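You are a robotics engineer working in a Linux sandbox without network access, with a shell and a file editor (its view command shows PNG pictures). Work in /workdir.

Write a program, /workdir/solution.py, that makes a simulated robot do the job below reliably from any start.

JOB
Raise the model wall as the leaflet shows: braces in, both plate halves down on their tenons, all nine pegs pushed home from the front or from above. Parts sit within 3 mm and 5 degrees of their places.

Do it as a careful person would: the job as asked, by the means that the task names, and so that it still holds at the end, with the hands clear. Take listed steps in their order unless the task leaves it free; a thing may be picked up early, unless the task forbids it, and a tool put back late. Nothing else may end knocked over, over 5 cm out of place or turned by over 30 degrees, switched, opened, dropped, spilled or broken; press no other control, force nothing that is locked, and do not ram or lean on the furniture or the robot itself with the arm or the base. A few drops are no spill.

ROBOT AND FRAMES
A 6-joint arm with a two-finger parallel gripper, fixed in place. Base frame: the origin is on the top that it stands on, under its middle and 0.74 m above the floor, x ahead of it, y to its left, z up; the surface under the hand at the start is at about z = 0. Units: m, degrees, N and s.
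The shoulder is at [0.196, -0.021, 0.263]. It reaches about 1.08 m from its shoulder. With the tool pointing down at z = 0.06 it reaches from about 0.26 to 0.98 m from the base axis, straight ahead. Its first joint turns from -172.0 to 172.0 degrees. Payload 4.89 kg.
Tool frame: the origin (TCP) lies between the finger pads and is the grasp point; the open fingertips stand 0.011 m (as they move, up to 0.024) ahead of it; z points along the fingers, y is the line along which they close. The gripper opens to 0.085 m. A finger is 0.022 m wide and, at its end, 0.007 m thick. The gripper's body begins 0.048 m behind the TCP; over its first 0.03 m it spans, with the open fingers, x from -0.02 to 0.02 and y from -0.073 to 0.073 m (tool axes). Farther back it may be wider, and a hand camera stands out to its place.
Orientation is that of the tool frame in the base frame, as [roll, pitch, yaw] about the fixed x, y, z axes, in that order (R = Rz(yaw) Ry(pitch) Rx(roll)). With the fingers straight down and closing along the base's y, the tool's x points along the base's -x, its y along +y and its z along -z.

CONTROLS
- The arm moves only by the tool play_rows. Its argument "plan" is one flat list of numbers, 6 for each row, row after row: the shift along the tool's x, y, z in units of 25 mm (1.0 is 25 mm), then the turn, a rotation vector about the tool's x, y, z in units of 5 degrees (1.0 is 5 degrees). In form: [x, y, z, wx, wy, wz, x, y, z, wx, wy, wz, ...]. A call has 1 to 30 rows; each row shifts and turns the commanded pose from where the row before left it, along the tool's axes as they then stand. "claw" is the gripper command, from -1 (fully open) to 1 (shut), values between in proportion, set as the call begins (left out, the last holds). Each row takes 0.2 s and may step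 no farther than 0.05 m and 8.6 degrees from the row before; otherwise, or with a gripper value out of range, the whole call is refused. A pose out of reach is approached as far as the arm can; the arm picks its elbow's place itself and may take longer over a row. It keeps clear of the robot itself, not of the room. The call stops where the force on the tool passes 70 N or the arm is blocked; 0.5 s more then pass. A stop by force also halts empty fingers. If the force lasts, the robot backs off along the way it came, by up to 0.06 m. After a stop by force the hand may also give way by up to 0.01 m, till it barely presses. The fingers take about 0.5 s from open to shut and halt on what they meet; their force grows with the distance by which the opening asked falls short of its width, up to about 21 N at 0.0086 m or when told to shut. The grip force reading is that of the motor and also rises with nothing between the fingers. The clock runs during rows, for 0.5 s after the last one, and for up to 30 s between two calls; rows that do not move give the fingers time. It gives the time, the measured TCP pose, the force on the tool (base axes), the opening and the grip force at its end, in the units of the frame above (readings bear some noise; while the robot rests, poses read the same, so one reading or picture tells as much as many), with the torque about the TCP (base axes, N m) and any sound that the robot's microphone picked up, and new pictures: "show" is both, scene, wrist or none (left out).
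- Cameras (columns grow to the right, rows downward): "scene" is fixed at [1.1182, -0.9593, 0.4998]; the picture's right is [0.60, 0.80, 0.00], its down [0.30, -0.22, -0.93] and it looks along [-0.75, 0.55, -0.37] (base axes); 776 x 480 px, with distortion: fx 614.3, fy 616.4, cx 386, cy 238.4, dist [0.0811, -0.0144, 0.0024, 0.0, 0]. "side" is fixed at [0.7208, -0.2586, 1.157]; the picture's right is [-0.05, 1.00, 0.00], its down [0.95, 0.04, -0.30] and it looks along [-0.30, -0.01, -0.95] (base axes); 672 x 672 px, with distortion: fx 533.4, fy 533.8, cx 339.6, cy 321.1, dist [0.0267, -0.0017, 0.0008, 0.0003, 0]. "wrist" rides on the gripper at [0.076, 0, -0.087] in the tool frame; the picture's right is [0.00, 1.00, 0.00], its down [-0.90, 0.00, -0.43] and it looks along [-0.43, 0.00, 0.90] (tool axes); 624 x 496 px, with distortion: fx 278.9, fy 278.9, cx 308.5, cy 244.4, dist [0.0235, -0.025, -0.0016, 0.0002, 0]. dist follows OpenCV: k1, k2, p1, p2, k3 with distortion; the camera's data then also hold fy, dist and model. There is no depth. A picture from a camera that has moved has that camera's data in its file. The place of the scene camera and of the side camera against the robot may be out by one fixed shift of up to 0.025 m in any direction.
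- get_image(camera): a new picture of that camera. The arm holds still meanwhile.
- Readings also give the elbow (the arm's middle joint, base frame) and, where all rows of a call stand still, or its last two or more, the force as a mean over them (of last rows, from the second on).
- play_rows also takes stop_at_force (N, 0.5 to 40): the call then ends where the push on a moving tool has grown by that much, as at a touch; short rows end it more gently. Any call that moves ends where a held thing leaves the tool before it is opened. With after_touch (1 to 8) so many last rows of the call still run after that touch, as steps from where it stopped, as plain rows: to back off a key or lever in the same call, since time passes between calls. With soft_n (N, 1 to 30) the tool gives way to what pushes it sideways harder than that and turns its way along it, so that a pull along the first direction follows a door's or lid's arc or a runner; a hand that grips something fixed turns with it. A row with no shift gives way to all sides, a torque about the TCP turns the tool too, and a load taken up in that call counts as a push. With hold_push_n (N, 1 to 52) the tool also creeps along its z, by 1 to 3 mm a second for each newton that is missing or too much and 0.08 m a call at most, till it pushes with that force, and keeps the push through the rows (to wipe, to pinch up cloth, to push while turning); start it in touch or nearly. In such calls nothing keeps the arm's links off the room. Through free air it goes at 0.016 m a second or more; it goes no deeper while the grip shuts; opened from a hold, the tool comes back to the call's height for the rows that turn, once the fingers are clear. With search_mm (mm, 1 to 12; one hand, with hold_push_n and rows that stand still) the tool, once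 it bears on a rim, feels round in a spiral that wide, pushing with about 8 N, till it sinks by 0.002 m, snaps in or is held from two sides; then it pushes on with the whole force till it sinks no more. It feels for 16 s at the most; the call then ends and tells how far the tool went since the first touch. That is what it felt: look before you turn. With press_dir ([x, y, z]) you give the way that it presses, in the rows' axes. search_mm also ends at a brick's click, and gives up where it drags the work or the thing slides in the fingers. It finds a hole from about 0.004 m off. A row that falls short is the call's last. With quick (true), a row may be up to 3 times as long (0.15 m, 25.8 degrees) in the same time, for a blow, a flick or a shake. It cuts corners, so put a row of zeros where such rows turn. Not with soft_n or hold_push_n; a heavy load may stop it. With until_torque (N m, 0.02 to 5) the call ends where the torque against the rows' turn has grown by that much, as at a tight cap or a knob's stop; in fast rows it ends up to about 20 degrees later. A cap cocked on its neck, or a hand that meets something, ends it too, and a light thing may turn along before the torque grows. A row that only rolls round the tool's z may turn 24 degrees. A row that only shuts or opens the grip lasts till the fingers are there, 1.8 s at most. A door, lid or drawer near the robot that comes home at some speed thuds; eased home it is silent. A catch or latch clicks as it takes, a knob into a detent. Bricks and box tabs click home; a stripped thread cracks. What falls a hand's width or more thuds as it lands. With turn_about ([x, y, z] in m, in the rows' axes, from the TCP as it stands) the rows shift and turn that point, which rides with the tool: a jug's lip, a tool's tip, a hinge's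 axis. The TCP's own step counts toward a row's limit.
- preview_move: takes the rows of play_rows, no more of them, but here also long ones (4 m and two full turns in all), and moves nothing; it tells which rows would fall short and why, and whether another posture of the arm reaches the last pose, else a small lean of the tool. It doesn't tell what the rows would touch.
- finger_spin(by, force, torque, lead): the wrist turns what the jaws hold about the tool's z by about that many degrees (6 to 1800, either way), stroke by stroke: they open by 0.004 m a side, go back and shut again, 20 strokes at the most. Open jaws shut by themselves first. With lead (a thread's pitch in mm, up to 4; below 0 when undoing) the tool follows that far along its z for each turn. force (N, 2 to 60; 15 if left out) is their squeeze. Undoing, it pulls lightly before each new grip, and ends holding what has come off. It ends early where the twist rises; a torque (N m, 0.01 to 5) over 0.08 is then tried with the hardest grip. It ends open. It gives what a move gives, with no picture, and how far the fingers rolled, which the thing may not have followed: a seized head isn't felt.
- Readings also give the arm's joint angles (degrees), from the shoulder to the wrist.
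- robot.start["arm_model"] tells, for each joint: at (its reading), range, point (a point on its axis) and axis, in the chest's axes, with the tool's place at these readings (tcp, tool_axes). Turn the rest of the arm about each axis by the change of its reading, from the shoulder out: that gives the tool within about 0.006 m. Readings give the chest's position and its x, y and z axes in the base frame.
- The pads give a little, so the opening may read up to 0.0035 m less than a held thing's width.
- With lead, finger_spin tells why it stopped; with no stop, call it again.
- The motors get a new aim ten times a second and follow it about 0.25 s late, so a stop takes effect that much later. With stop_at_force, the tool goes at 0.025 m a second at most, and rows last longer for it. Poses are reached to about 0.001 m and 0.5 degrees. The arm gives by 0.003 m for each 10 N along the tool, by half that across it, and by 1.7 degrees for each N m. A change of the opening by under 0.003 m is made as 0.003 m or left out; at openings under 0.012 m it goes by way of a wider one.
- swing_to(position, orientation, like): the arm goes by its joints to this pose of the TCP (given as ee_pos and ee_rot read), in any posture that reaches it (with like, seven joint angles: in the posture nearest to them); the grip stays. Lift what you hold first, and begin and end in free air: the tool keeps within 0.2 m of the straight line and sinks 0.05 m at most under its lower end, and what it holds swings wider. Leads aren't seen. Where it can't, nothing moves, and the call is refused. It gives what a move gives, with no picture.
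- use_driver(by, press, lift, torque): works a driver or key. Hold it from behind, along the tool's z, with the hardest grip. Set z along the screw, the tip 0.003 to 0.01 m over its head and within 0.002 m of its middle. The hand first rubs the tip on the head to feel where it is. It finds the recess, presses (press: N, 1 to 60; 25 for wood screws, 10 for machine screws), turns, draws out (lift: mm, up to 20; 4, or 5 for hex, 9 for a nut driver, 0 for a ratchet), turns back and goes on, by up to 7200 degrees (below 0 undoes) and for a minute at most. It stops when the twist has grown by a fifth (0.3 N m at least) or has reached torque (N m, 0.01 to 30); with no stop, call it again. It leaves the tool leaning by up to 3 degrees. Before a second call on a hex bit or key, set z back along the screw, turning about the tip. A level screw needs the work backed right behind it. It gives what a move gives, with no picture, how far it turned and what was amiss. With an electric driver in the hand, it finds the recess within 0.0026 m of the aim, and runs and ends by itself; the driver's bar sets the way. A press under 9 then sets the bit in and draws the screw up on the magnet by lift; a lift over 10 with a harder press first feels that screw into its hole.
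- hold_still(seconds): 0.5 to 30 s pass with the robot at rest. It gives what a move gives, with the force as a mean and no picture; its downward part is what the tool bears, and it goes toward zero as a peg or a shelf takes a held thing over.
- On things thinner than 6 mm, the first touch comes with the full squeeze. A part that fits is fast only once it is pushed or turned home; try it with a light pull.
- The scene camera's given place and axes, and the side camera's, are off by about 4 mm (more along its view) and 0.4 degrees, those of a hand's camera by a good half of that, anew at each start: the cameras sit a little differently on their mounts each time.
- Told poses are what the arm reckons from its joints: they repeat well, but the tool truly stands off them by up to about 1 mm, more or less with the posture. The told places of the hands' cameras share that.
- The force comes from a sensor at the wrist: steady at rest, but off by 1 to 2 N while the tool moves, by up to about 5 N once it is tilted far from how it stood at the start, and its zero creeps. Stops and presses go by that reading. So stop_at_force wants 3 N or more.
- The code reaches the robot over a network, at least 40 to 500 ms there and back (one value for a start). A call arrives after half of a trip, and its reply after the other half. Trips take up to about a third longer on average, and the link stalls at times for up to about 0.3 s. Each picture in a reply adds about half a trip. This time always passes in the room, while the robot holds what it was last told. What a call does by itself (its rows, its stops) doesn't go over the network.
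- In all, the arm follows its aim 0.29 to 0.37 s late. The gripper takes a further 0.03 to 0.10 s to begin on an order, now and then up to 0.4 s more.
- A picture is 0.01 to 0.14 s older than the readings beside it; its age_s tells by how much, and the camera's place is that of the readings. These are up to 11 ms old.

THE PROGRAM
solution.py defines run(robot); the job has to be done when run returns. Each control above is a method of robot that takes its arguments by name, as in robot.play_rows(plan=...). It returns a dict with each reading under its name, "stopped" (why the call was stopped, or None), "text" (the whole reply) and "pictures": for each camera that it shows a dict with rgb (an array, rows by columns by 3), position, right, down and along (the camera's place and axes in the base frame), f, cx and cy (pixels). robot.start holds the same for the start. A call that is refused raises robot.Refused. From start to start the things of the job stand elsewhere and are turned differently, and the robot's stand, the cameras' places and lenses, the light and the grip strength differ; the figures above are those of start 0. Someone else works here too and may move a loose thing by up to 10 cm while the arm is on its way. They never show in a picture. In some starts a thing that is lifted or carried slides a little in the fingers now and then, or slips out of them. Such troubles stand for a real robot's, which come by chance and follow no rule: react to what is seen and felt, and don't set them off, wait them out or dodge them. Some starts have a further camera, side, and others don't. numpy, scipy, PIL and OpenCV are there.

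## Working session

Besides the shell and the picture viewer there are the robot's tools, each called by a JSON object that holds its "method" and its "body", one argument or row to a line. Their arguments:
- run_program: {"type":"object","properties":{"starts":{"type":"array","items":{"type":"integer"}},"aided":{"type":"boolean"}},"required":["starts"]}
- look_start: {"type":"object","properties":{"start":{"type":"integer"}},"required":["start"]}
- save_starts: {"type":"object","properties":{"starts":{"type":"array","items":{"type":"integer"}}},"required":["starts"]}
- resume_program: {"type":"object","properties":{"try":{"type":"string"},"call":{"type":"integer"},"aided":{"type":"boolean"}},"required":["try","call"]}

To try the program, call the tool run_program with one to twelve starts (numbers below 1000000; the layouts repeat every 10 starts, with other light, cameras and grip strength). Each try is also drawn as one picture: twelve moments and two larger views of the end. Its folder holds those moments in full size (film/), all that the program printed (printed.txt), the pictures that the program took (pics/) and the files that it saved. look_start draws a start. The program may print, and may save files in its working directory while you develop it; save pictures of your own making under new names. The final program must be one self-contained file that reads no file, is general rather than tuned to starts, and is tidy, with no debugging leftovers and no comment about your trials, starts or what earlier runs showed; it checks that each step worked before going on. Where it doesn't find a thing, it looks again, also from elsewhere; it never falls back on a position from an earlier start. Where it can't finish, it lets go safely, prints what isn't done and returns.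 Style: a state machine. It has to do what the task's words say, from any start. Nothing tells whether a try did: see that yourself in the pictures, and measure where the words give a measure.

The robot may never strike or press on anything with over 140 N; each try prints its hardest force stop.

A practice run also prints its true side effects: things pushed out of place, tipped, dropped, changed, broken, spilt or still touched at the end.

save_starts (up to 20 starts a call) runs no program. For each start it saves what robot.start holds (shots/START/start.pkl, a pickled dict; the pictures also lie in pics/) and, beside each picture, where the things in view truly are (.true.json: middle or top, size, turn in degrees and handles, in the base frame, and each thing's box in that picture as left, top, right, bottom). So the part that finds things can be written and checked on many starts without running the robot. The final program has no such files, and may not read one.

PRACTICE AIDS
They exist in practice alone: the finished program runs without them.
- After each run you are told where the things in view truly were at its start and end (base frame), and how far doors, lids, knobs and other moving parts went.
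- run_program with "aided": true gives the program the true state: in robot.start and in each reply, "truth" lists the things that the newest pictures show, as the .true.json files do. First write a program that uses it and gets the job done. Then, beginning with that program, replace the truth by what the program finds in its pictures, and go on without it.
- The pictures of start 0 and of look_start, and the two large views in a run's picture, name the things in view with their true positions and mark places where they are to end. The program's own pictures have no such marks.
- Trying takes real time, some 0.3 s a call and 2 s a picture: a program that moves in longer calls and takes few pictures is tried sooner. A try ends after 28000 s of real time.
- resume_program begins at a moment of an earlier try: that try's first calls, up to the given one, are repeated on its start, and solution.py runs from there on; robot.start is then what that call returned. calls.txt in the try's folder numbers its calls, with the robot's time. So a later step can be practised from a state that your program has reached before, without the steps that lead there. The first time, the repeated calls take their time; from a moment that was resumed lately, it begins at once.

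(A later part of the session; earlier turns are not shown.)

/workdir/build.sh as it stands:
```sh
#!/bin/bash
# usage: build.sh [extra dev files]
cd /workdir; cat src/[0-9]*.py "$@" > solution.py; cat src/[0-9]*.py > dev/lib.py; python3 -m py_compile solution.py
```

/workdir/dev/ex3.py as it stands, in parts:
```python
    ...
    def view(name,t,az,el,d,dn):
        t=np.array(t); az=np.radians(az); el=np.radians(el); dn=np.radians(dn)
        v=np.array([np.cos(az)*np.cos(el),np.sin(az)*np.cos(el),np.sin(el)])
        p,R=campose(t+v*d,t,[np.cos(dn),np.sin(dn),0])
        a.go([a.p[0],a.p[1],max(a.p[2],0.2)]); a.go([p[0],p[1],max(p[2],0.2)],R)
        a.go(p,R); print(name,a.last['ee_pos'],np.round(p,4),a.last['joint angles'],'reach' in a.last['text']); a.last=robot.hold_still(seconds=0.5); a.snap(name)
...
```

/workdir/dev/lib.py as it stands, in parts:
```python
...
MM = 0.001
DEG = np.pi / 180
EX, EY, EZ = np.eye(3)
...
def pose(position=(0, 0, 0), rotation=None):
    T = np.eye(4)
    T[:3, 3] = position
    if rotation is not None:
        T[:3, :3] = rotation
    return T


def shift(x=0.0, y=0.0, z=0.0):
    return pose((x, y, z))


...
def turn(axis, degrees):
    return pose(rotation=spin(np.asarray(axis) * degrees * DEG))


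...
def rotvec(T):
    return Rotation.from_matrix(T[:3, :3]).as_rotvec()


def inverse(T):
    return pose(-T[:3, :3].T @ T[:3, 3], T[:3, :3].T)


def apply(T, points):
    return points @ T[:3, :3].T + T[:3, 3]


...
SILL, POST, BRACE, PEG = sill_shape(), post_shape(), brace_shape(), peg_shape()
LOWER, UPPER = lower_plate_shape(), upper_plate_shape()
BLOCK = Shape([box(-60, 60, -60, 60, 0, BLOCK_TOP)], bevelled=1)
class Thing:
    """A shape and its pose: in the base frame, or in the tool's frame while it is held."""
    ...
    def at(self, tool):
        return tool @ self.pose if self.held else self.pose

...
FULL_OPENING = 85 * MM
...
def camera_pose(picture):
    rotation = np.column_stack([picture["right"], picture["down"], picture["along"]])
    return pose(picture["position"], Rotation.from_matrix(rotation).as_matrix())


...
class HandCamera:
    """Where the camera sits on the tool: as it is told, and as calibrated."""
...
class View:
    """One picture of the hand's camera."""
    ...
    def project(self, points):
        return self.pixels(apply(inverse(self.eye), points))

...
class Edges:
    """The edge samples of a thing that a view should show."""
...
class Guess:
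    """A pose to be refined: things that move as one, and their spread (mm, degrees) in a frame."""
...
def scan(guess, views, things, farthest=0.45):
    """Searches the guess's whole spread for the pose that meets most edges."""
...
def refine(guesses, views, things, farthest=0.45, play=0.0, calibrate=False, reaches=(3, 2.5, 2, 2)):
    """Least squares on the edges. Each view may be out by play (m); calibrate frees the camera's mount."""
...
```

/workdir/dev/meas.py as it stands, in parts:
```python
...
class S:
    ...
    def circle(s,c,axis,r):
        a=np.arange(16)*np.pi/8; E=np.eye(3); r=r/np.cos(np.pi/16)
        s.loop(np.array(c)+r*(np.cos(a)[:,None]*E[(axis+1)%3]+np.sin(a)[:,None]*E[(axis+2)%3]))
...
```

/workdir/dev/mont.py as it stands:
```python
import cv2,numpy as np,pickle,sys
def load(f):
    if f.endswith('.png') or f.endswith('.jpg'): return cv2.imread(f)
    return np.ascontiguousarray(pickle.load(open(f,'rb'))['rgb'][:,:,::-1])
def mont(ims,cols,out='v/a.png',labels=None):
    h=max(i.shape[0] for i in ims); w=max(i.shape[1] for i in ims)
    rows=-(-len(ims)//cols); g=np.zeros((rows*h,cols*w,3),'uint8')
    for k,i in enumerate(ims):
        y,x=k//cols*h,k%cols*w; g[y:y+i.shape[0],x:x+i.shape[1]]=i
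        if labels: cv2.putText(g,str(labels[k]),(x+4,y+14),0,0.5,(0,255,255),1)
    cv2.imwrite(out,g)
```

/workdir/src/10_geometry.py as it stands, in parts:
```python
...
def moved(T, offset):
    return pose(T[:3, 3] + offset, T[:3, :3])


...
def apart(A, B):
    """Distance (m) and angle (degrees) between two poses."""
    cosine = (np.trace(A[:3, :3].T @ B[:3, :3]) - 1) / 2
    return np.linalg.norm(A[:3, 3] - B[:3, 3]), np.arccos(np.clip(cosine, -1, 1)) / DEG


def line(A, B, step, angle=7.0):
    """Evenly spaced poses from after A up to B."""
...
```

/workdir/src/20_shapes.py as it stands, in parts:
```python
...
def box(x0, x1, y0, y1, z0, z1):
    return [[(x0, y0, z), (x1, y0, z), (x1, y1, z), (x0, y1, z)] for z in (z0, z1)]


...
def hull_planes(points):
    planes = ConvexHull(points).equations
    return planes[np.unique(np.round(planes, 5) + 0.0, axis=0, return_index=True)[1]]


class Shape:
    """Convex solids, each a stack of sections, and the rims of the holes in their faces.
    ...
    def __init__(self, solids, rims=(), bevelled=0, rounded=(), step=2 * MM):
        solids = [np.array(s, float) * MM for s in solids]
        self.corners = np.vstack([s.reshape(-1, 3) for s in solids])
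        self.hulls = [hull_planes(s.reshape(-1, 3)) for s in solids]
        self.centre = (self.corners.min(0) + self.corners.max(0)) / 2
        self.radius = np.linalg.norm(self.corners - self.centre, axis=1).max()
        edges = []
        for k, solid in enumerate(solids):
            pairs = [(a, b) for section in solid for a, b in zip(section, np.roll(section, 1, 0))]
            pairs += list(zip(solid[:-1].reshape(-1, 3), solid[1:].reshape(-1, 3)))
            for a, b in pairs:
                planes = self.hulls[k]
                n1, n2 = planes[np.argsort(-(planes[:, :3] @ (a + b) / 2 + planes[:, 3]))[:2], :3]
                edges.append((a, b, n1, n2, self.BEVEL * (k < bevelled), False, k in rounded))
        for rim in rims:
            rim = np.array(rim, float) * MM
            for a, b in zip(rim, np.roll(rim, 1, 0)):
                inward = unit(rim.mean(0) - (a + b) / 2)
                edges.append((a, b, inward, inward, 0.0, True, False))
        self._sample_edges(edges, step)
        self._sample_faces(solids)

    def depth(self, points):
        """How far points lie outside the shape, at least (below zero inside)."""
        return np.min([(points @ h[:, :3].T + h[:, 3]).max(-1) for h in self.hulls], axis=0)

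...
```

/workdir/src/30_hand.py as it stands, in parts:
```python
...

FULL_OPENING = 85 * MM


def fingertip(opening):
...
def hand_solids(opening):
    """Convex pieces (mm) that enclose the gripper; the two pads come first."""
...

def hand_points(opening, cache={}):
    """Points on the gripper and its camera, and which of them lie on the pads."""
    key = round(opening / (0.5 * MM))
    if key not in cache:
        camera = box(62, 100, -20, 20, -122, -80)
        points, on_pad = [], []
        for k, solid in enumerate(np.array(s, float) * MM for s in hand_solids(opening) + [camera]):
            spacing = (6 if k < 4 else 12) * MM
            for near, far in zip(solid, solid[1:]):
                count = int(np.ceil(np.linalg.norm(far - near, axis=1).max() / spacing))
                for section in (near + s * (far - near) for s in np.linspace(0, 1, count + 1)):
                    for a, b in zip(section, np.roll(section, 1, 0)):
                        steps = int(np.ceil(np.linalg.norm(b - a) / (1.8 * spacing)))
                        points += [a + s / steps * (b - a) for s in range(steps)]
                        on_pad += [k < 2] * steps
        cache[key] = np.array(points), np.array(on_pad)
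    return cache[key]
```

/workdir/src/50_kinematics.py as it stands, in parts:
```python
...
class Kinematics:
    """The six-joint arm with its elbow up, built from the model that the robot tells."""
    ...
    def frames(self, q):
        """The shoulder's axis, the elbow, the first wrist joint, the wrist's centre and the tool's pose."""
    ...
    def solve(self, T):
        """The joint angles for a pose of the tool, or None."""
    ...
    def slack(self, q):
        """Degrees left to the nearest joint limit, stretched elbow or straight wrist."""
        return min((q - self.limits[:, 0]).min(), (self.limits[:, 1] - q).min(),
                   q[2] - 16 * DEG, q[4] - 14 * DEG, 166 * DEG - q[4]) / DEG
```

View /workdir/start0/pics/000_scene.png

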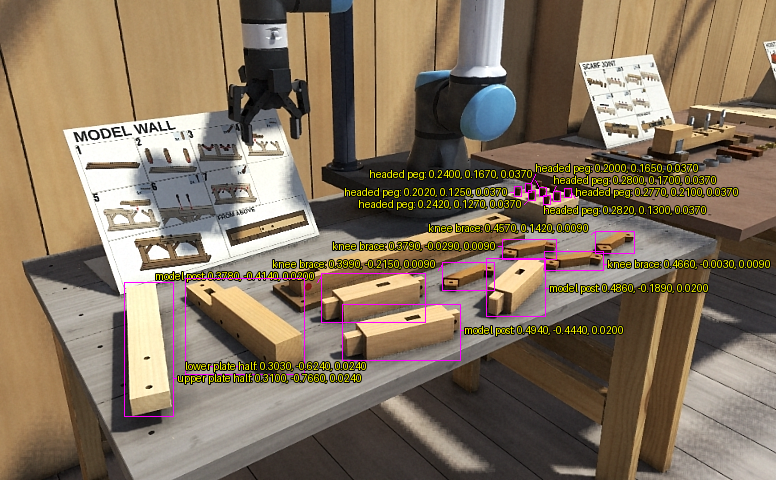

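View /workdir/start0/pics/000_side.png

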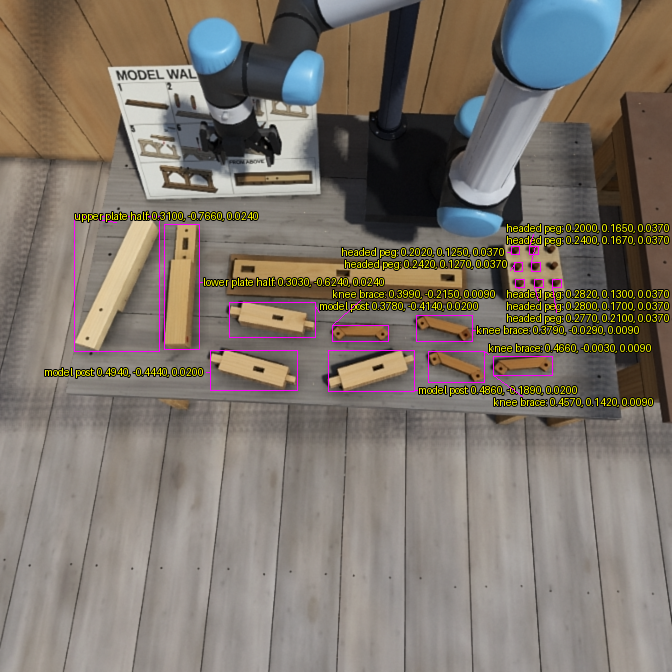

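```bash
cd /workdir && cat dev/t1.py; cat dev/ex2.py dev/ex3.py; ls runs/003_start0 runs/004_start0 runs/005_start0 runs/006_start0; cat shots/0/pics/*side.true.json | head -c 1500; python3 -c "
import pickle
s=pickle.load(open('shots/0/start.pkl','rb'))
print(s.keys()); p=s['pictures']['wrist']; print({k:v for k,v in p.items() if k!='rgb'})
D=pickle.load(open('dev/fit3flat.pkl','rb')); print(D)
"
```

```text
import sys,time,pickle,re; sys.path.insert(0,'dev')
t=time.time()
from lib import *
print(time.time()-t,[len(s.point) for s in (SILL,POST,BRACE,LOWER,UPPER,PEG,BLOCK)],len(hand_points(0.04)[0]))
np.set_printoptions(precision=4,suppress=True,linewidth=200)
for i in (0,1,4,8,15):
    s=pickle.load(open(f'shots/{i}/start.pkl','rb')); K=Kinematics(s)
    T=pose(s['ee_pos'],Rotation.from_euler('xyz',s['ee_rot'],degrees=True).as_matrix())
    print(K.base,K.upper_arm,K.forearm,K.hand,K.wrist_link,K.offset,apart(K.tool(K.joints(s)),T),(K.solve(T)-K.joints(s))/DEG)
    print((inverse(T)@camera_pose(s['pictures']['wrist']))[:3,3])
txt=open('runs/002_start0/printed.txt').read()
for p,r,q in list(zip(re.findall(r'ee_pos: (.*)',txt),re.findall(r'ee_rot: (.*)',txt),re.findall(r'joint angles: (.*)',txt)))[1::3]:
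    T=pose(eval(p),Rotation.from_euler('xyz',eval(r),degrees=True).as_matrix()); q=K.joints({'joint angles':eval(q)}); print(apart(K.tool(q),T),(K.solve(T)-q)/DEG)
def run(robot):
    a=A(robot)
    a.go([0.35,-0.46,0.3])
    def view(name,t,az,el,d,down=None):
        t=np.array(t); az=np.radians(az); el=np.radians(el)
        v=np.array([np.cos(az)*np.cos(el),np.sin(az)*np.cos(el),np.sin(el)])
        dn=[np.cos(az),np.sin(az),-1] if down is None else down
        p,R=campose(t+v*d,t,dn)
        if np.linalg.norm(p-a.p)>0.1:
            a.go([a.p[0],a.p[1],max(a.p[2],0.17)]); a.go([p[0],p[1],max(p[2],0.17)],R)
        a.go(p,R); print(name,a.last['ee_pos'],np.round(p,4),a.last['joint angles'],'reach' in a.last['text']); a.snap(name)
    X=[1,0,0]
    view('post_a',[0.494,-0.444,0.02],0,90,0.2,X)
    view('post_b',[0.494,-0.444,0.02],180,60,0.22,X)
    view('post_c',[0.494,-0.444,0.02],0,60,0.22,X)
    view('post_d',[0.494,-0.444,0.02],0,35,0.22,X)
    view('lo_a',[0.303,-0.66,0.024],0,90,0.26,X)
    view('lo_b',[0.22,-0.63,0.024],0,90,0.22,X)
    view('lo_c',[0.42,-0.7,0.024],0,60,0.24,X)
    view('sill_a',[0.28,-0.42,0.04],0,90,0.2,X)
    view('sill_b',[0.28,-0.42,0.04],0,55,0.2,X)
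    view('sill_c',[0.29,-0.22,0.04],0,60,0.32,X)
    view('sill_d',[0.29,-0.22,0.04],0,90,0.2,X)
    view('br_a',[0.399,-0.215,0.01],0,90,0.18,X)
    view('br_b',[0.466,-0.003,0.01],0,90,0.17,X)
    view('br_c',[0.466,-0.003,0.01],0,45,0.17,X)
    view('br_d',[0.466,-0.003,0.01],180,70,0.19,X)
    view('sill_e',[0.30,0.0,0.04],0,70,0.2,X)
    view('peg_a',[0.25,0.17,0.05],0,80,0.2,X)
    view('peg_b',[0.25,0.17,0.05],0,40,0.2,X)
    view('all',[0.4,-0.2,0.0],0,90,0.55,X)
def run(robot):
    a=A(robot)
    a.go([0.35,-0.46,0.3])
    def view(name,t,az,el,d,dn):
        t=np.array(t); az=np.radians(az); el=np.radians(el); dn=np.radians(dn)
        v=np.array([np.cos(az)*np.cos(el),np.sin(az)*np.cos(el),np.sin(el)])
        p,R=campose(t+v*d,t,[np.cos(dn),np.sin(dn),0])
        a.go([a.p[0],a.p[1],max(a.p[2],0.2)]); a.go([p[0],p[1],max(p[2],0.2)],R)
        a.go(p,R); print(name,a.last['ee_pos'],np.round(p,4),a.last['joint angles'],'reach' in a.last['text']); a.last=robot.hold_still(seconds=0.5); a.snap(name)
    view('a0',[0.42,-0.42,0.03],0,90,0.2,0)
    for k,c in enumerate([-0.7,-0.4,-0.1,0.2,0.5,0.8,1.0]):
        a.last=robot.play_rows(plan=[0]*6*6,claw=c); print(c,a.last['grip_width'],a.last['gripper_force']); a.snap('f%d'%k)
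    a.last=robot.play_rows(plan=[0]*6*6,claw=-1)
    view('a1',[0.42,-0.42,0.03],90,70,0.22,90)
    view('a2',[0.30,-0.62,0.03],90,50,0.24,90)
    view('a3',[0.38,-0.75,0.03],90,60,0.24,90)
    view('a4',[0.24,-0.74,0.03],90,65,0.24,90)
    view('a5',[0.27,-0.44,0.03],90,80,0.2,90)
    view('a6',[0.36,-0.2,0.03],90,60,0.2,90)
    view('a7',[0.42,0.0,0.01],90,70,0.17,90)
    view('a8',[0.42,0.0,0.01],0,80,0.17,0)
    view('a9',[0.42,0.0,0.01],-90,70,0.17,-90)
    view('a10',[0.28,0.06,0.04],-90,65,0.22,-90)
    view('a11',[0.36,-0.22,0.03],-90,60,0.2,-90)
    view('a12',[0.4,-0.42,0.03],-90,60,0.2,-90)
    view('a13',[0.32,-0.68,0.03],-90,75,0.24,-90)
runs/003_start0:
all.pkl
br_a.pkl
br_b.pkl
br_c.pkl
br_d.pkl
calls.txt
film
film.png
lo_a.pkl
lo_b.pkl
lo_c.pkl
peg_a.pkl
peg_b.pkl
pics
post_a.pkl
post_b.pkl
post_c.pkl
post_d.pkl
printed.txt
sill_a.pkl
sill_b.pkl
sill_c.pkl
sill_d.pkl
sill_e.pkl
solution.py

runs/004_start0:
a0.pkl
a1.pkl
a10.pkl
a11.pkl
a12.pkl
a13.pkl
a2.pkl
a3.pkl
a4.pkl
a5.pkl
a6.pkl
a7.pkl
a8.pkl
a9.pkl
calls.txt
f0.pkl
f1.pkl
f2.pkl
f3.pkl
f4.pkl
f5.pkl
f6.pkl
film
film.png
pics
printed.txt
solution.py

runs/005_start0:
calls.txt
film
film.png
pics
printed.txt
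solution.py

runs/006_start0:
calls.txt
film
film.png
pics
printed.txt
s0.pkl
s1.pkl
s2.pkl
solution.py
st.pkl
st2.pkl
st3.pkl
{"time_s": 0.0, "things": [{"name": "model post", "centre": [0.494, -0.444, 0.02], "size": [0.04, 0.044, 0.191], "yaw": 77.0, "tilt": 90, "foot_top_z": [0.0, 0.04], "box": [210, 350, 297, 390]}, {"name": "model post", "centre": [0.378, -0.414, 0.02], "size": [0.04, 0.044, 0.191], "yaw": 82.0, "tilt": 90, "foot_top_z": [0.0, 0.04], "box": [229, 302, 315, 337]}, {"name": "model post", "centre": [0.486, -0.189, 0.02], "size": [0.04, 0.044, 0.191], "yaw": 109.0, "tilt": 90, "foot_top_z": [0.0, 0.04], "box": [328, 350, 414, 391]}, {"name": "knee brace", "centre": [0.399, -0.215, 0.009], "size": [0.126, 0.031, 0.018], "yaw": 92.0, "tilt": 0, "foot_top_z": [0.0, 0.018], "box": [332, 325, 388, 341]}, {"name": "knee brace", "centre": [0.379, -0.029, 0.009], "size": [0.126, 0.031, 0.018], "yaw": 77.0, "tilt": 0, "foot_top_z": [0.0, 0.018], "box": [416, 315, 472, 341]}, {"name": "knee brace", "centre": [0.466, -0.003, 0.009], "size": [0.126, 0.031, 0.018], "yaw": 70.0, "tilt": 0, "foot_top_z": [0.0, 0.018], "box": [428, 351, 484, 382]}, {"name": "knee brace", "centre": [0.457, 0.142, 0.009], "size": [0.126, 0.031, 0.018], "yaw": 98.0, "tilt": 0, "foot_top_z": [0.0, 0.018], "box": [493, 356, 552, 375]}, {"name": "lower plate half", "centre": [0.303, -0.624, 0.024], "size": [0.297, 0.044, 0.048], "yaw": -176.0, "tilt": 0, "foot_top_z": [0.0, 0.048], "box": [164, 224, 199, 349]}, {"name": "upper plate half", "centre": [0.31, -0.766, 0.024], "size": [0.317, 0.044, 0.048], "yaw": 165.0, "tildict_keys(['stopped', 'text', 't', 'ee_pos', 'ee_rot', 'ft_force', 'moment', 'grip_width', 'gripper_force', 'joint angles', 'elbow', 'chest position', 'chest axes', 'pictures',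 'arm_model'])
{'position': array([ 0.0493, -0.4587,  0.34  ]), 'right': array([-1.0e-04,  1.0e+00, -2.5e-03]), 'down': array([0.9034, 0.0013, 0.4288]), 'along': array([ 0.4289, -0.0022, -0.9034]), 'f': 278.9, 'cx': 308.5, 'cy': 244.4, 'fy': 278.9, 'dist': array([ 0.0235, -0.025 , -0.0016,  0.0002,  0.    ]), 'model': 'radial', 'age_s': 0.047}
({'pX': np.float64(40.07331979999225), 'pY': np.float64(44.0281000889848), 'pH': np.float64(144.0943718547214), 'pc': 1.5, 'tc': 2, 'fX': np.float64(30.2249155311518), 'fY': np.float64(16.273770292933158), 'fL': np.float64(25.82440374438839), 'tX': np.float64(30.372782261853843), 'tY': np.float64(12.22289840393364), 'tL': np.float64(20.991364951222742), 'mZ': np.float64(83.97918794891262), 'mY': np.float64(10.410227732088718), 'mH': np.float64(24.05129776410878), 'hZ': np.float64(10.333724897201483), 'hD': np.float64(7.577245515257606), 'bW': np.float64(21.021598284294424), 'bL': np.float64(84.67714526575621), 'bT': np.float64(17.806939719080532), 'bc': 1.5, 'bc2': 0.01, 'bo': np.float64(0.1377424094635675), 'btW': np.float64(24.18458261245083), 'btT': np.float64(10.115467602638914), 'btL': np.float64(18.65092716720272), 'bhL': np.float64(10.473708889896612), 'bhU': np.float64(0.0066689781049029985), 'bhD': np.float64(7.600703881939438), 'BL': np.float64(50.02131385750749), 'BW': np.float64(100.3137192766623), 'BW2': np.float64(100.4707409633559), 'BH': np.float64(12.911440723845429), 'sL': np.float64(31.95885802249855), 'sW': np.float64(44.07459211627648), 'sH': np.float64(44.02388623980611), 'bay': np.float64(215.1131291549793), 'bay2': np.float64(235.14315243062305), 'smX': np.float64(30.56182266531801), 'smY': np.float64(16.44956464316406), 'lE': np.float64(247.24607218466807), 'uE': np.float64(267.07412613711557), 'lap': np.float64(50.31623098539838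), 'lap2': np.float64(50.194458789097546), 'lap3': np.float64(49.84711391123424), 'plH': np.float64(48.70370909525691), 'lapH': np.float64(24.589167370740174), 'lmX': np.float64(30.6299705960782), 'lmY': np.float64(12.574966803763127), 'vX': np.float64(34.02062354740138), 'vD': np.float64(7.439555127252298), 'bX': np.float64(80.05457435320395), 'phZ': np.float64(11.11290271094881), 'pbZ': np.float64(11.075077701118998), 'phD': np.float64(7.0830293444832195), 'kW': np.float64(120.00228074491338), 'kH': np.float64(49.67271755461621), 'kP': np.float64(39.98829107820453), 'gD': np.float64(12.746966089525035), 'gZ': np.float64(66.65990026388643), 'z0': np.float64(-0.5169336868557981), 'r_post0': np.float64(0.6742605039792602), 'r_post1': np.float64(0.12534616884711922), 'r_post2': np.float64(0.13856018943798917), 'r_brace0': np.float64(0.5974150731513771), 'r_brace1': np.float64(0.10955937159438088), 'r_sill0': np.float64(1.4305478232645386), 'r_sill1': np.float64(0.7544947166824645), 'r_lower0': np.float64(1.0066578502851247), 'r_lower1': np.float64(0.1334872382473972), 'r_upper0': np.float64(0.6943631067476846), 'r_upper1': np.float64(0.5955059800865697), 'r_block0': np.float64(0.6514534777949099), 'r_block1': np.float64(-0.027533333521353377)}, array([-1.88902988e+00,  2.45214563e+00, -2.57499625e+00, -2.55317183e-03,
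        7.99743207e-03,  4.64791562e-02]), array([[ 9.74797534e-01, -1.27234887e+00,  2.88972174e-02,
         3.11993605e-03,  3.58591551e-04,  2.59709316e-01],
       [ 3.36992605e-01, -2.18636465e-01,  7.22653438e-03,
        -3.04107873e-03,  5.23242246e-03, -1.04527345e-01],
       [ 1.38531640e+00, -9.60730786e-01, -3.92654653e-02,
        -6.35367235e-03,  1.98598320e-03,  3.94666998e-01],
       [ 4.38512414e-01, -1.11887313e+00,  2.49549994e-02,
         2.10269150e-03, -1.05559929e-04, -1.76587669e-01],
       [ 8.19245723e-01, -3.83458116e-01, -1.33562018e-02,
        -1.34039069e-04,  4.30376921e-04, -2.43992762e-01],
       [ 2.97299670e-02, -8.76750744e-01, -2.02036683e-03,
         1.17967259e-04,  3.30138445e-04,  3.45394772e-01],
       [ 5.86921245e-01, -4.91940539e-01, -6.74209490e-03,
        -6.91547621e-04,  1.18078598e-03, -3.61805039e-01],
       [ 3.09177977e-01,  1.91813250e-01, -3.87738953e-03,
        -1.12383142e-02,  9.81751246e-04, -4.07017157e-01],
       [ 4.66694030e-01,  5.31972047e-01,  4.26924740e-03,
        -6.46993625e-03,  5.33981364e-03,  3.87461245e-01],
       [ 2.46173892e-01, -5.80950241e-01,  8.47686204e-05,
        -3.09188810e-02,  1.03959121e-02, -5.30220750e-02],
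       [ 3.21609708e-01, -1.65125191e-01, -1.82942201e-04,
        -1.19266782e-03,  2.43418605e-04, -1.89794072e-01]]))
```

```bash
cd /workdir && mkdir -p v && cat > dev/util.py <<'EOF'
import sys,time,pickle,json,glob,os; sys.path.insert(0,'/workdir/dev')
from lib import *
from mont import mont
np.set_printoptions(precision=3,suppress=True,linewidth=200)
def from_truth(t):
    c=np.array(t['centre'],float); y=t['yaw']; n=t['name']
    if n=='model post': return Thing(POST,pose(c)@turn(EZ,y)@turn(EY,90)@shift(0,0,-.0695))
    if n=='knee brace': return Thing(BRACE,pose(c)@turn(EZ,y)@shift(0,.005,0))
    if n.startswith('lower'): return Thing(LOWER,pose((c[0],c[1],0))@turn(EZ,y)@shift(.0985,0,0))
    if n.startswith('upper'): return Thing(UPPER,pose((c[0],c[1],0))@turn(EZ,y)@shift(-.1085,0,0))
    return Thing(PEG,pose((c[0],c[1],.05))@turn(EZ,y))
def overlay(view,things,scale=2,crop=None,farthest=2):
    im=np.ascontiguousarray(view.image[:,:,::-1].astype(np.uint8))
    x0,y0,x1,y1=crop or (0,0,im.shape[1],im.shape[0])
    im=cv2.resize(im[y0:y1,x0:x1],None,fx=scale,fy=scale,interpolation=cv2.INTER_CUBIC)
    for t in things:
        e=Edges(t,view,things,farthest)
        if e.count:
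            for p in view.project(apply(t.at(view.tool),e.point)):
                q=((p-(x0,y0)+0.5)*scale-0.5)
                cv2.circle(im,(int(round(q[0]*8)),int(round(q[1]*8))),5,(255,0,255) if t.held else (0,255,0),-1,cv2.LINE_AA,3)
    return im
EOF
cat > dev/t2.py <<'EOF'
from util import *
files=sorted(glob.glob('runs/004_start0/a*.pkl'))+[f for f in sorted(glob.glob('runs/003_start0/*.pkl'))]
pics=[pickle.load(open(f,'rb')) for f in files]
tolds=[inverse(pose(p['ee_pos'],p['ee_R']))@camera_pose(p) for p in pics[:14]]
told=pose(np.mean([t[:3,3] for t in tolds],0),Rotation.from_matrix([t[:3,:3] for t in tolds]).mean().as_matrix())
print(told, np.std([t[:3,3] for t in tolds],0)*1e3)
cam=HandCamera(told)
t=time.time(); views=[View(p,cam,FULL_OPENING) for p in pics]; print('views',time.time()-t)
truth=json.load(open(glob.glob('shots/0/pics/*side.true.json')[0]))['things']
things=[from_truth(t) for t in truth[:9]]+[Thing(SILL,pose((.27,-.26,0))@turn(EZ,90)),Thing(BLOCK,pose((.24,.167,0))@turn(EZ,94))]
t=time.time()
gs=[Guess([th],pose(th.centre),(4,4,3,1,1,2)) for th in things]
for g in gs: scan(g,views[:14],things)
print('scan',time.time()-t); t=time.time()
refine(gs,views[:14],things,play=0.3*MM,calibrate=True,reaches=(8,7,6,5,4,3,3,2.5,2,2))
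print('ref',time.time()-t)
d=inverse(told)@cam.mount; print(d[:3,3]*1e3,rotvec(d)/DEG)
for g in gs: print(g.x/np.repeat([MM,DEG],3),round(g.support,2),g.samples,g.error/np.repeat([MM,DEG],3))
mont([overlay(views[k],things,2,(0,0,624,330)) for k in (0,7)],1)
EOF
./build.sh; export OMP_NUM_THREADS=1 OPENBLAS_NUM_THREADS=1; PYTHONPATH=dev python3 dev/t2.py
```

```text
Traceback (most recent call last):
  File "/workdir/dev/t2.py", line 1, in <module>
    from util import *
  File "/workdir/dev/util.py", line 2, in <module>
    from lib import *
  File "/workdir/dev/lib.py", line 3, in <module>
    import cv2
ModuleNotFoundError: No module named 'cv2'
```

```bash
cd /workdir && echo $PYTHONPATH; which python3; export OMP_NUM_THREADS=1 OPENBLAS_NUM_THREADS=1; python3 dev/t2.py
```

```text
/bin/python3
[[ 0.001 -0.903 -0.43   0.075]
 [ 1.     0.001 -0.001 -0.   ]
 [ 0.001 -0.43   0.903 -0.087]
 [ 0.     0.     0.     1.   ]] [0.236 0.422 0.211]
views 0.2036745548248291
scan 1.118868112564087
ref 2.0242621898651123
[-1.872  2.31  -2.354] [0.047 0.006 0.042]
[ 0.345 -1.116  0.086 -0.097  0.036  0.26 ] 0.93 1801 [0.093 0.092 0.421 0.03  0.051 0.023]
[ 0.397 -0.644 -0.336 -0.159  0.069 -0.086] 0.81 2281 [0.089 0.089 0.421 0.031 0.061 0.018]
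[ 0.532 -1.076 -0.386 -0.255  0.399  0.414] 0.85 1541 [0.095 0.094 0.42  0.031 0.051 0.024]
[ 0.251 -1.076 -0.488 -0.05   0.254 -0.129] 0.79 1235 [0.091 0.091 0.42  0.045 0.169 0.026]
[ 0.668 -0.441 -0.536 -0.066 -0.041 -0.133] 0.79 1118 [0.113 0.089 0.422 0.067 0.163 0.029]
[-0.22  -0.411 -0.983 -0.066  0.563  0.194] 0.82 974 [0.12  0.094 0.423 0.071 0.155 0.029]
[ 0.494  0.565 -1.747 -0.01   0.76  -0.236] 0.68 623 [0.152 0.123 0.43  0.067 0.181 0.046]
[ 0.454 -1.044  0.299 -0.409  0.056 -0.49 ] 0.79 2265 [0.111 0.091 0.422 0.042 0.014 0.019]
[ 0.218 -0.832  0.751 -0.496  0.14   0.37 ] 0.9 1667 [0.14  0.095 0.424 0.046 0.024 0.021]
[ 0.248 -0.324 -0.522 -0.096  0.122 -0.023] 0.89 5502 [0.087 0.089 0.42  0.007 0.018 0.014]
[ 0.028  0.714 -1.412 -0.07  -0.082 -0.245] 0.94 430 [0.155 0.126 0.427 0.046 0.059 0.045]
```

View /workdir/v/a.png

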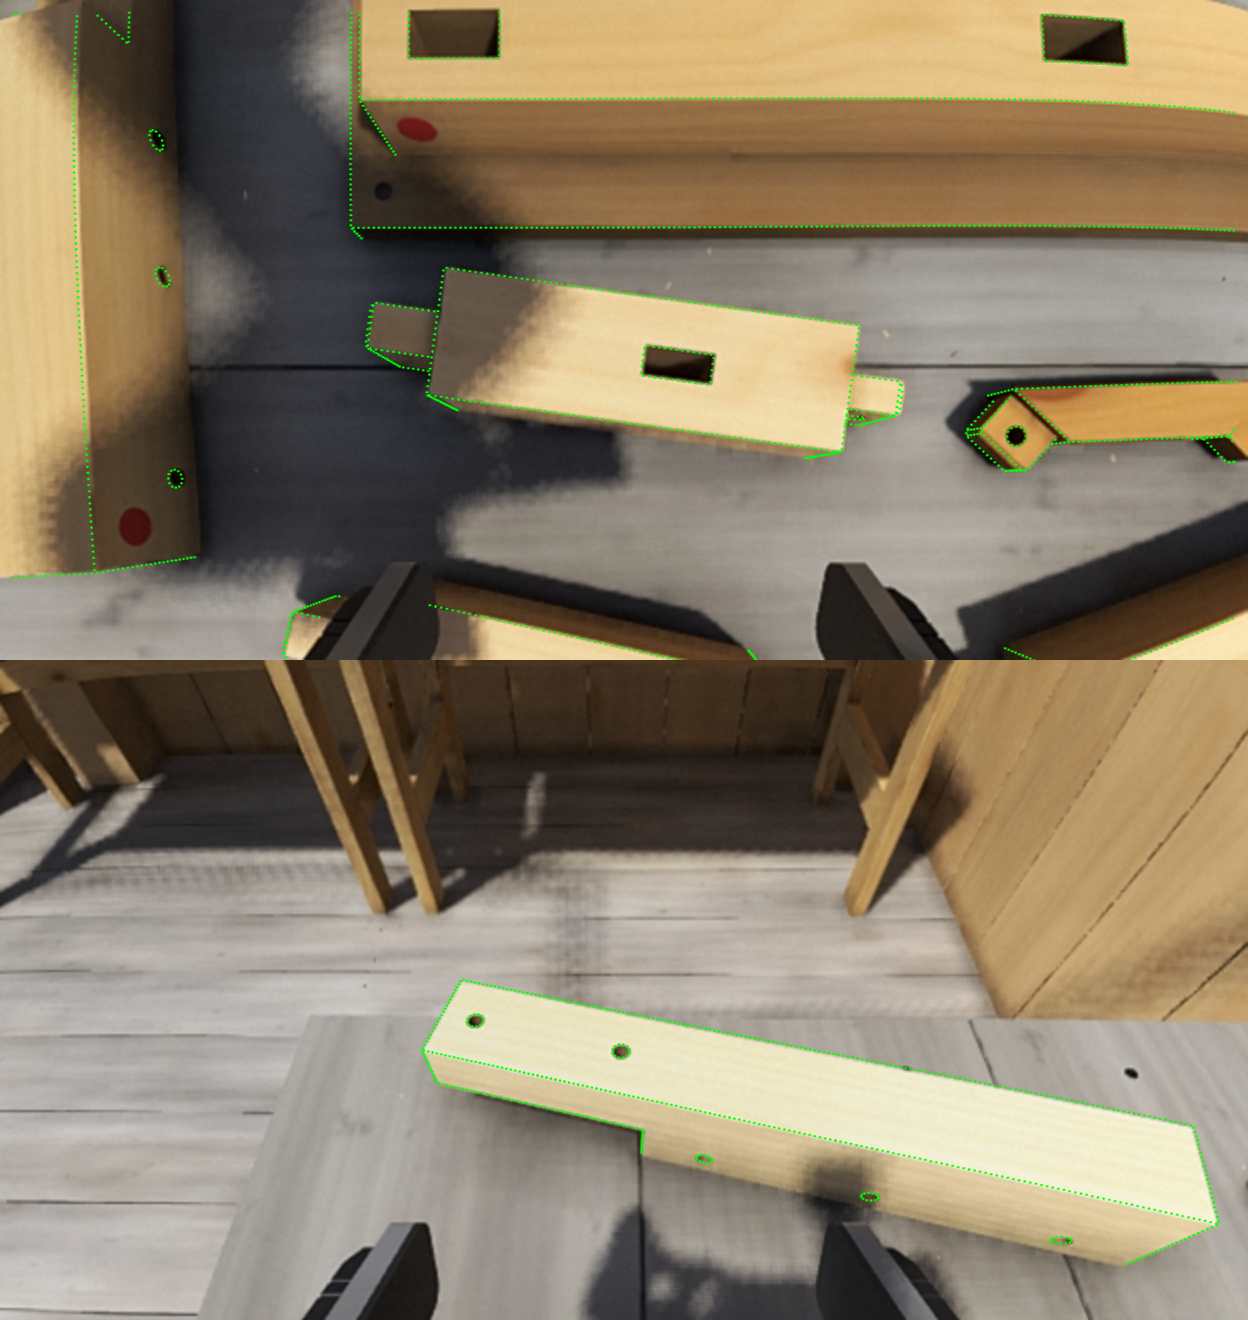

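```bash
cd /workdir && export OMP_NUM_THREADS=1 OPENBLAS_NUM_THREADS=1; python3 dev/t1.py | head -12; python3 - <<'EOF'
import sys; sys.path.insert(0,'dev')
from util import *
ims=[]
for i in (1,4,5,8,3,7):
    s=pickle.load(open(f'shots/{i}/start.pkl','rb')); im=s['pictures']['side']['rgb'][:,:,::-1]
    ims.append(cv2.resize(np.ascontiguousarray(im),(500,500),interpolation=cv2.INTER_AREA))
mont(ims,3,labels=[1,4,5,8,3,7])
EOF
```

```text
0.4574565887451172 [2084, 800, 458, 960, 934, 1088, 580] 704
[0.06  0.    0.263] 0.4250044632197098 0.3919558880200752 0.24199945 0.10000103978863015 0.13398092866210806 (np.float64(0.00016573430453495371), np.float64(0.015169779363278336)) [ 0.0039 -0.0053 -0.0175 -0.024  -0.0151  0.004 ]
[ 0.0753  0.0001 -0.0867]
[ 0.0599 -0.0002  0.263 ] 0.42505639074703094 0.3919468576419191 0.24206117 0.10005410220960467 0.13400797499919437 (np.float64(0.000564929997557864), np.float64(0.0)) [0.074  0.0069 0.0008 0.0077 0.     0.074 ]
[ 0.0756 -0.0005 -0.0862]
[0.0601 0.     0.263 ] 0.4250521866094182 0.39202718993991087 0.24200233000000004 0.10005249693823703 0.1340344236310529 (np.float64(0.0009871392099307604), np.float64(0.10000000000019954)) [ 0.0332  0.0183  0.0772 -0.0045  0.      0.0332]
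[ 0.076   0.0001 -0.0868]
[0.06   0.     0.2629] 0.4249991356516719 0.3919316382849773 0.2420716399999999 0.09996971924754351 0.13399296601177554 (np.float64(0.00031934627614760985), np.float64(0.04188670408847822)) [-0.0086  0.019   0.0153  0.0756  0.0074 -0.0085]
[ 0.0756  0.0002 -0.0865]
[0.0601 0.0001 0.263 ] 0.42505079603949786 0.3919798162831921 0.24201166000000002 0.09999299709889724 0.1339177881617356 (np.float64(0.000780373988171624), np.float64(0.11957969593443538)) [-0.0542 -0.0294 -0.0362 -0.0048 -0.0249  0.0457]
[ 0.0755 -0.0001 -0.0863]
(np.float64(0.00023843841903230814), np.float64(0.0940110190354726)) [-0.0522 -0.0386  0.0556  0.0905 -0.0589 -0.0522]
```

View /workdir/v/a.png

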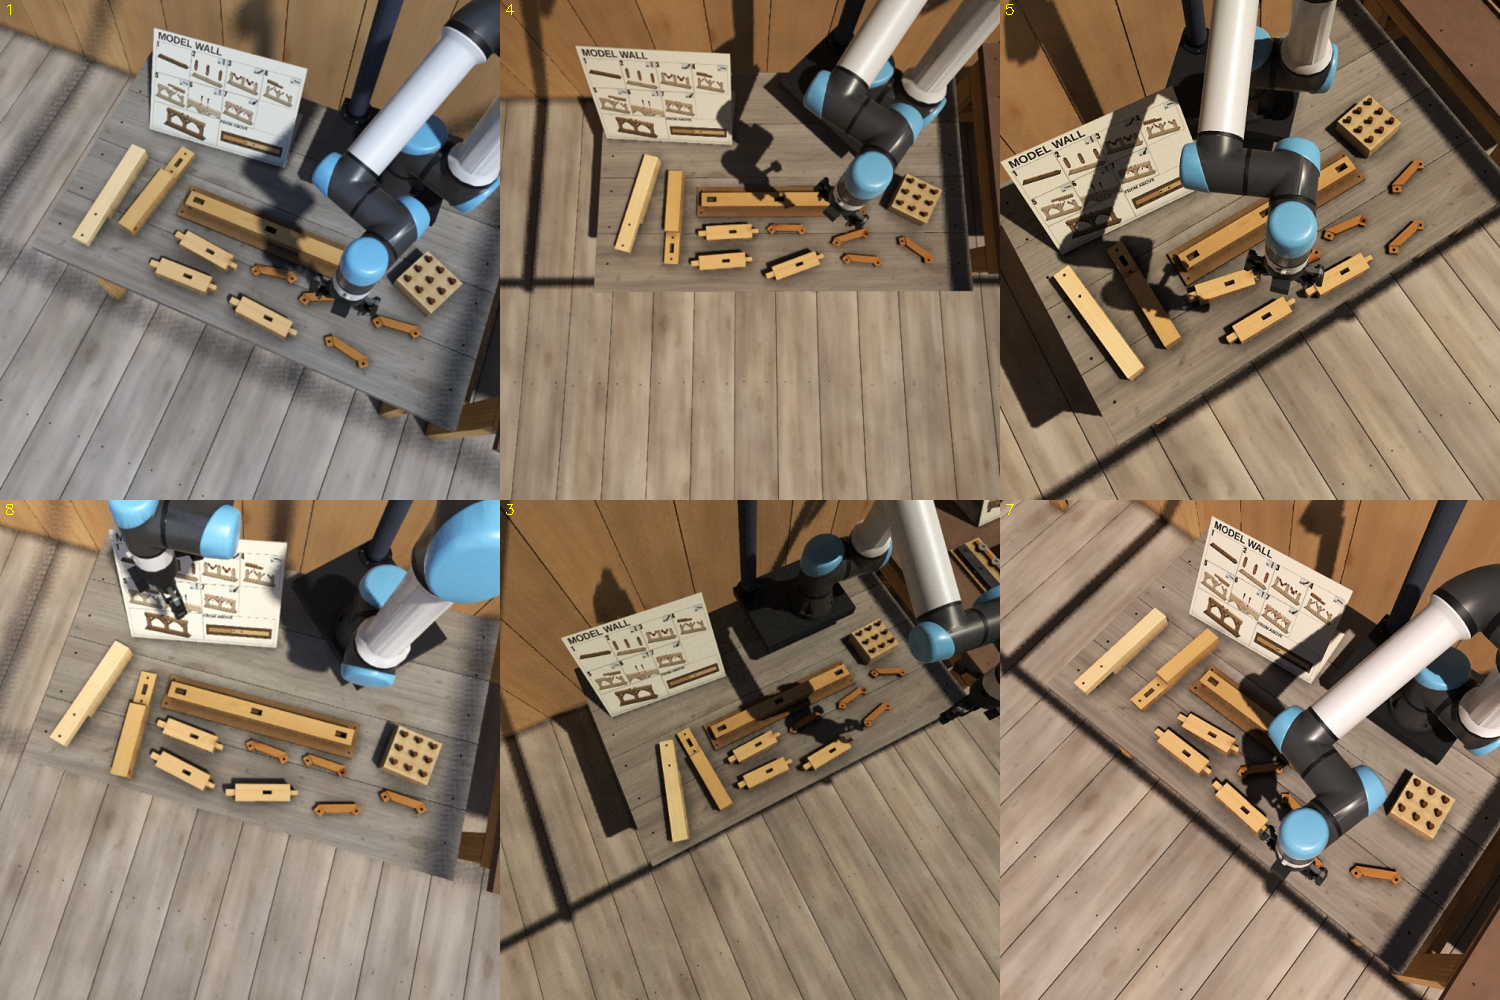

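```bash
cd /workdir
cat > src/60_room.py <<'EOF'

# ---------------------------------------------------------------- clearances and routes

def obstacle(frame, *extent):
    return Thing(Shape([box(*extent)], step=25 * MM), frame)


def gripper_shape(opening, cache={}):
    key = round(opening / (0.5 * MM))
    if key not in cache:
        hulls = [hull_planes(np.reshape(s, (-1, 3)) * MM) for s in hand_solids(opening) + [CAMERA_BOX]]
        cache[key] = hand_points(opening), hulls
    return cache[key]


class Room:
    """All that is known to stand about, and the ways through it."""

    FAR = 0.04

    def __init__(self, kinematics):
        self.kinematics = kinematics
        self.things, self.held = [], None
        self.fixtures = [obstacle(pose(), -130, 160, -280, 120, 0, 105), obstacle(pose(), -140, -40, -230, -130, 0, 1200)]

    def arm_spheres(self, q):
        """Centres and radii along the arm; the first few are the column and the upper arm."""
        normal, elbow, first, wrist, tool = self.kinematics.frames(q)
        base, z = self.kinematics.base, tool[:3, 2]
        second = first + self.kinematics.offset * normal
        links = [(base - 0.12 * EZ, base + 0.02 * EZ, 0.065), (base, base + 0.158 * normal, 0.062),
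                 (base + 0.138 * normal, elbow + 0.138 * normal, 0.055), (elbow + 0.007 * normal, first + 0.007 * normal, 0.042),
                 (elbow + 0.02 * normal, elbow + 0.15 * normal, 0.06), (first - 0.015 * normal, second, 0.042),
                 (second - 0.1 * (wrist - second), wrist, 0.042), (wrist - 0.02 * z, wrist + 0.08 * z, 0.042)]
        spheres = [np.column_stack([np.linspace(a, b, 2 + int(np.linalg.norm(b - a) / 0.03)),
                                    np.full(2 + int(np.linalg.norm(b - a) / 0.03), radius)]) for a, b, radius in links]
        return np.vstack(spheres), sum(map(len, spheres[:4]))

    def gap(self, points, others, radii=0.0):
        """The least distance from points (or spheres) to the other things, up to FAR."""
        least = self.FAR
        radii = np.broadcast_to(radii, len(points))
        for other in others:
            local = apply(inverse(other.pose), points)
            outside = np.linalg.norm(np.maximum(np.abs(local - other.shape.centre) - other.shape.half, 0), axis=1)
            near = outside - radii < least
            if near.any():
                least = min(least, (np.maximum(other.shape.depth(local[near]), np.where(outside[near] > 0, outside[near], -1))
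                                    - radii[near]).min())
        return least

    def hand_gap(self, tool, opening, others):
        points, hulls = gripper_shape(opening)
        points = apply(tool, points)
        others = [o for o in others if np.linalg.norm(o.centre - tool[:3, 3]) < o.shape.radius + 0.22]
        least = min(self.gap(points, others), points[:, 2].min())
        if others and least < 0.02:
            local = apply(inverse(tool), np.vstack([apply(o.pose, o.shape.outline) for o in others]))
            local = local[(np.abs(local[:, :2]).max(1) < 0.11) & (local[:, 2] < 0.045)]
            for hull in hulls if len(local) else ():
                least = min(least, max((local @ hull[:, :3].T + hull[:, 3]).max(1).min(), least - 0.005))
        return least

    def load_gap(self, tool, load, others):
        T = load.at(tool)
        points = apply(T, load.shape.outline)
        others = [o for o in others if np.linalg.norm(o.centre - apply(T, load.shape.centre)) < o.shape.radius + load.shape.radius + self.FAR]
        least = min(self.gap(points, others), points[:, 2].min())
        for other in others:
            least = min(least, self.gap(apply(other.pose, other.shape.outline), [Thing(load.shape, T)]))
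        return least

    def clearance(self, tool, opening, load=None, ignore=()):
        """How near the arm, the hand and its load come to anything; far below zero if out of reach."""
        q = self.kinematics.solve(tool)
        if q is None or self.kinematics.slack(q) < 1:
            return -1.0
        others = [t for t in self.things + self.fixtures if not t.held and t not in ignore]
        spheres, inner = self.arm_spheres(q)
        moving = spheres[5:]
        least = min(self.gap(moving[:, :3], others, moving[:, 3]) + 0.005, (moving[:, 2] - moving[:, 3]).min(),
                    self.hand_gap(tool, opening, others))
        points = apply(tool, gripper_shape(opening)[0][::6])
        if load:
            least = min(least, self.load_gap(tool, load, others))
            points = np.vstack([points, apply(load.at(tool), load.shape.outline[::3])])
        points = np.column_stack([points, np.zeros(len(points))])
        outer = np.vstack([points, spheres[-8:]])
        body = np.vstack([spheres[:inner - 3]])
        spacing = np.linalg.norm(outer[:, None, :3] - body[:, :3], axis=2) - outer[:, 3:] - body[:, 3]
        return min(least, spacing.min())

    def sweep(self, A, B):
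        """Poses from after A up to B, with the joints turning evenly."""
        a, b = self.kinematics.solve(A), self.kinematics.solve(B)
        if a is None or b is None:
            return None
        count = 1
        while True:
            poses = [self.kinematics.tool(a + s * (b - a)) for s in np.linspace(0, 1, count + 1)]
            steps = np.array([apart(P, Q) for P, Q in zip(poses, poses[1:])]).max(0) / (0.04, 7.8)
            if steps.max() <= 1:
                return poses[1:]
            count = max(count + 1, int(count * steps.max()))

    def route(self, A, B, opening, margin=0.02):
        """A clear way from A to B: out along the fingers and up, across by the joints, and in again."""
        known = {}

        def clearance(T):
            key = np.round(T, 4).tobytes()
            if key not in known:
                known[key] = self.clearance(T, opening, self.held)
            return known[key]

        def leg(end):
            """The ways out from an end, each clear as far as that end allows."""
            for back, up in itertools.product((0, 0.06, 0.13), (0, 0.05, 0.11, 0.19, 0.28)):
                behind = end @ shift(z=-back)
                poses = (line(end, behind, 0.02) if back else []) + (line(behind, moved(behind, up * EZ), 0.03) if up else [])
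                yield back + up, [end] + poses

        def clear(poses, ends):
            for T in poses[len(poses) // 2:] + poses[:len(poses) // 2]:
                need = min([margin] + [clearance(E) - 0.002 + 0.1 * apart(T, E)[0] for E in ends])
                if clearance(T) < need:
                    return False
            return True

        if clearance(B) < 0:
            return None
        ways = sorted(itertools.product(leg(A), leg(B)), key=lambda way: way[0][0] + way[1][0])
        for (_, out), (_, back_in) in ways:
            if clear(out, [A]) and clear(back_in, [B]):
                across = self.sweep(out[-1], back_in[-1])
                if across and clear(across + [pose((P[:3, 3] + Q[:3, 3]) / 2, Q[:3, :3]) for P, Q in zip(across, across[1:])], [A, B]):
                    return out[1:] + across[:-1] + back_in[::-1]
        return None

EOF
python3 - <<'EOF'
import re
p='/workdir/src/30_hand.py'; s=open(p).read()
s=s[:s.index('def hand_points')]+'''def hand_points(opening):
    """Points all over the gripper and its camera."""
    points = []
    for k, solid in enumerate(np.array(s, float) * MM for s in hand_solids(opening) + [CAMERA_BOX]):
        spacing = (6 if k < 4 else 12) * MM
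        for near, far in zip(solid, solid[1:]):
            count = int(np.ceil(np.linalg.norm(far - near, axis=1).max() / spacing))
            for section in np.linspace(near, far, count + 1):
                for a, b in zip(section, np.roll(section, 1, 0)):
                    points += list(np.linspace(a, b, int(np.ceil(np.linalg.norm(b - a) / (1.8 * spacing))), endpoint=False))
    return np.array(points)

'''
s=s.replace("FULL_OPENING = 85 * MM\n","FULL_OPENING = 85 * MM\nCAMERA_BOX = box(62, 100, -20, 20, -122, -80)\n")
open(p,'w').write(s)
p='/workdir/src/20_shapes.py'; s=open(p).read()
s=s.replace("        self.radius = np","        self.half = self.corners.max(0) - self.centre\n        self.radius = np")
open(p,'w').write(s)
EOF
cat > src/70_arm.py <<'EOF'

# ---------------------------------------------------------------- the arm

class Trouble(Exception):
    """A step didn't go as planned."""


class Arm:
    """Moves the tool through poses, and keeps what the robot last told."""

    def __init__(self, robot):
        self.robot = robot
        self.kinematics = Kinematics(robot.start)
        self.read(robot.start)
        self.aim = self.tool
        self.camera = HandCamera(inverse(self.tool) @ camera_pose(robot.start["pictures"]["wrist"]))

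    def read(self, reply):
        self.reply = reply
        self.tool = pose(reply["ee_pos"], Rotation.from_euler("xyz", reply["ee_rot"], degrees=True).as_matrix())
        self.force, self.moment = np.array(reply["ft_force"]), np.array(reply["moment"])
        self.opening = reply["grip_width"]

    def play(self, poses, rest=0, **options):
        """Runs through the poses; returns why the robot stopped short, if it did."""
        poses = list(poses)
        poses += [poses[-1] if poses else self.aim] * rest
        for first in range(0, len(poses), 30):
            chunk, plan = poses[first:first + 30], []
            for A, B in zip([self.aim] + chunk, chunk):
                step = inverse(A) @ B
                plan += list(step[:3, 3] / 0.025) + list(rotvec(step) / DEG / 5)
            last = first + 30 >= len(poses)
            self.read(self.robot.play_rows(plan=[float(v) for v in plan],
                                           **{k: v for k, v in options.items() if last or k != "show"}))
            if self.reply["stopped"] or "out of reach" in self.reply["text"]:
                self.aim = self.nearest([self.aim] + chunk)
                return self.reply["stopped"] or "out of reach"
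            self.aim = chunk[-1]
        return None

    def nearest(self, poses):
        """The pose on a path that the tool has got to."""
        fine = [T for A, B in zip(poses, poses[1:]) for T in [A] + line(A, B, 0.3 * MM, 0.2)]
        best = min(fine, key=lambda T: np.dot(apart(T, self.tool), (1, 0.002)))
        return best if np.dot(apart(best, self.tool), (1, 0.002)) < 0.01 else self.tool

    def grip(self, opening):
        """Sets the fingers to an opening; 0 is the hardest grip."""
        claw = np.interp(opening, (0, 7.9 * MM, 47.2 * MM, 71.9 * MM, FULL_OPENING), (1, 0.8, -0.1, -0.7, -1))
        self.play([], rest=5, claw=float(claw))

    def look(self, poses=()):
        """Ends a move at rest with a picture of the hand's camera."""
        stopped = self.play(poses, rest=2, show="wrist")
        if stopped:
            raise Trouble(stopped)
        return View(self.reply["pictures"]["wrist"], self.camera, self.opening)

    def settle(self, goal, tolerance=0.25 * MM, tries=4):
        """Moves straight to the goal and corrects what the readings show to be left."""
        for attempt in range(tries):
            distance, degrees = apart(self.tool, goal)
            if distance < tolerance and degrees < 0.2:
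                break
            aim = goal if distance > 0.003 else self.aim @ inverse(self.tool) @ goal
            stopped = self.play(line(self.aim, aim, 0.015, 4), rest=2)
            if stopped:
                raise Trouble(stopped)

EOF
./build.sh
```

```text
(no output)
```

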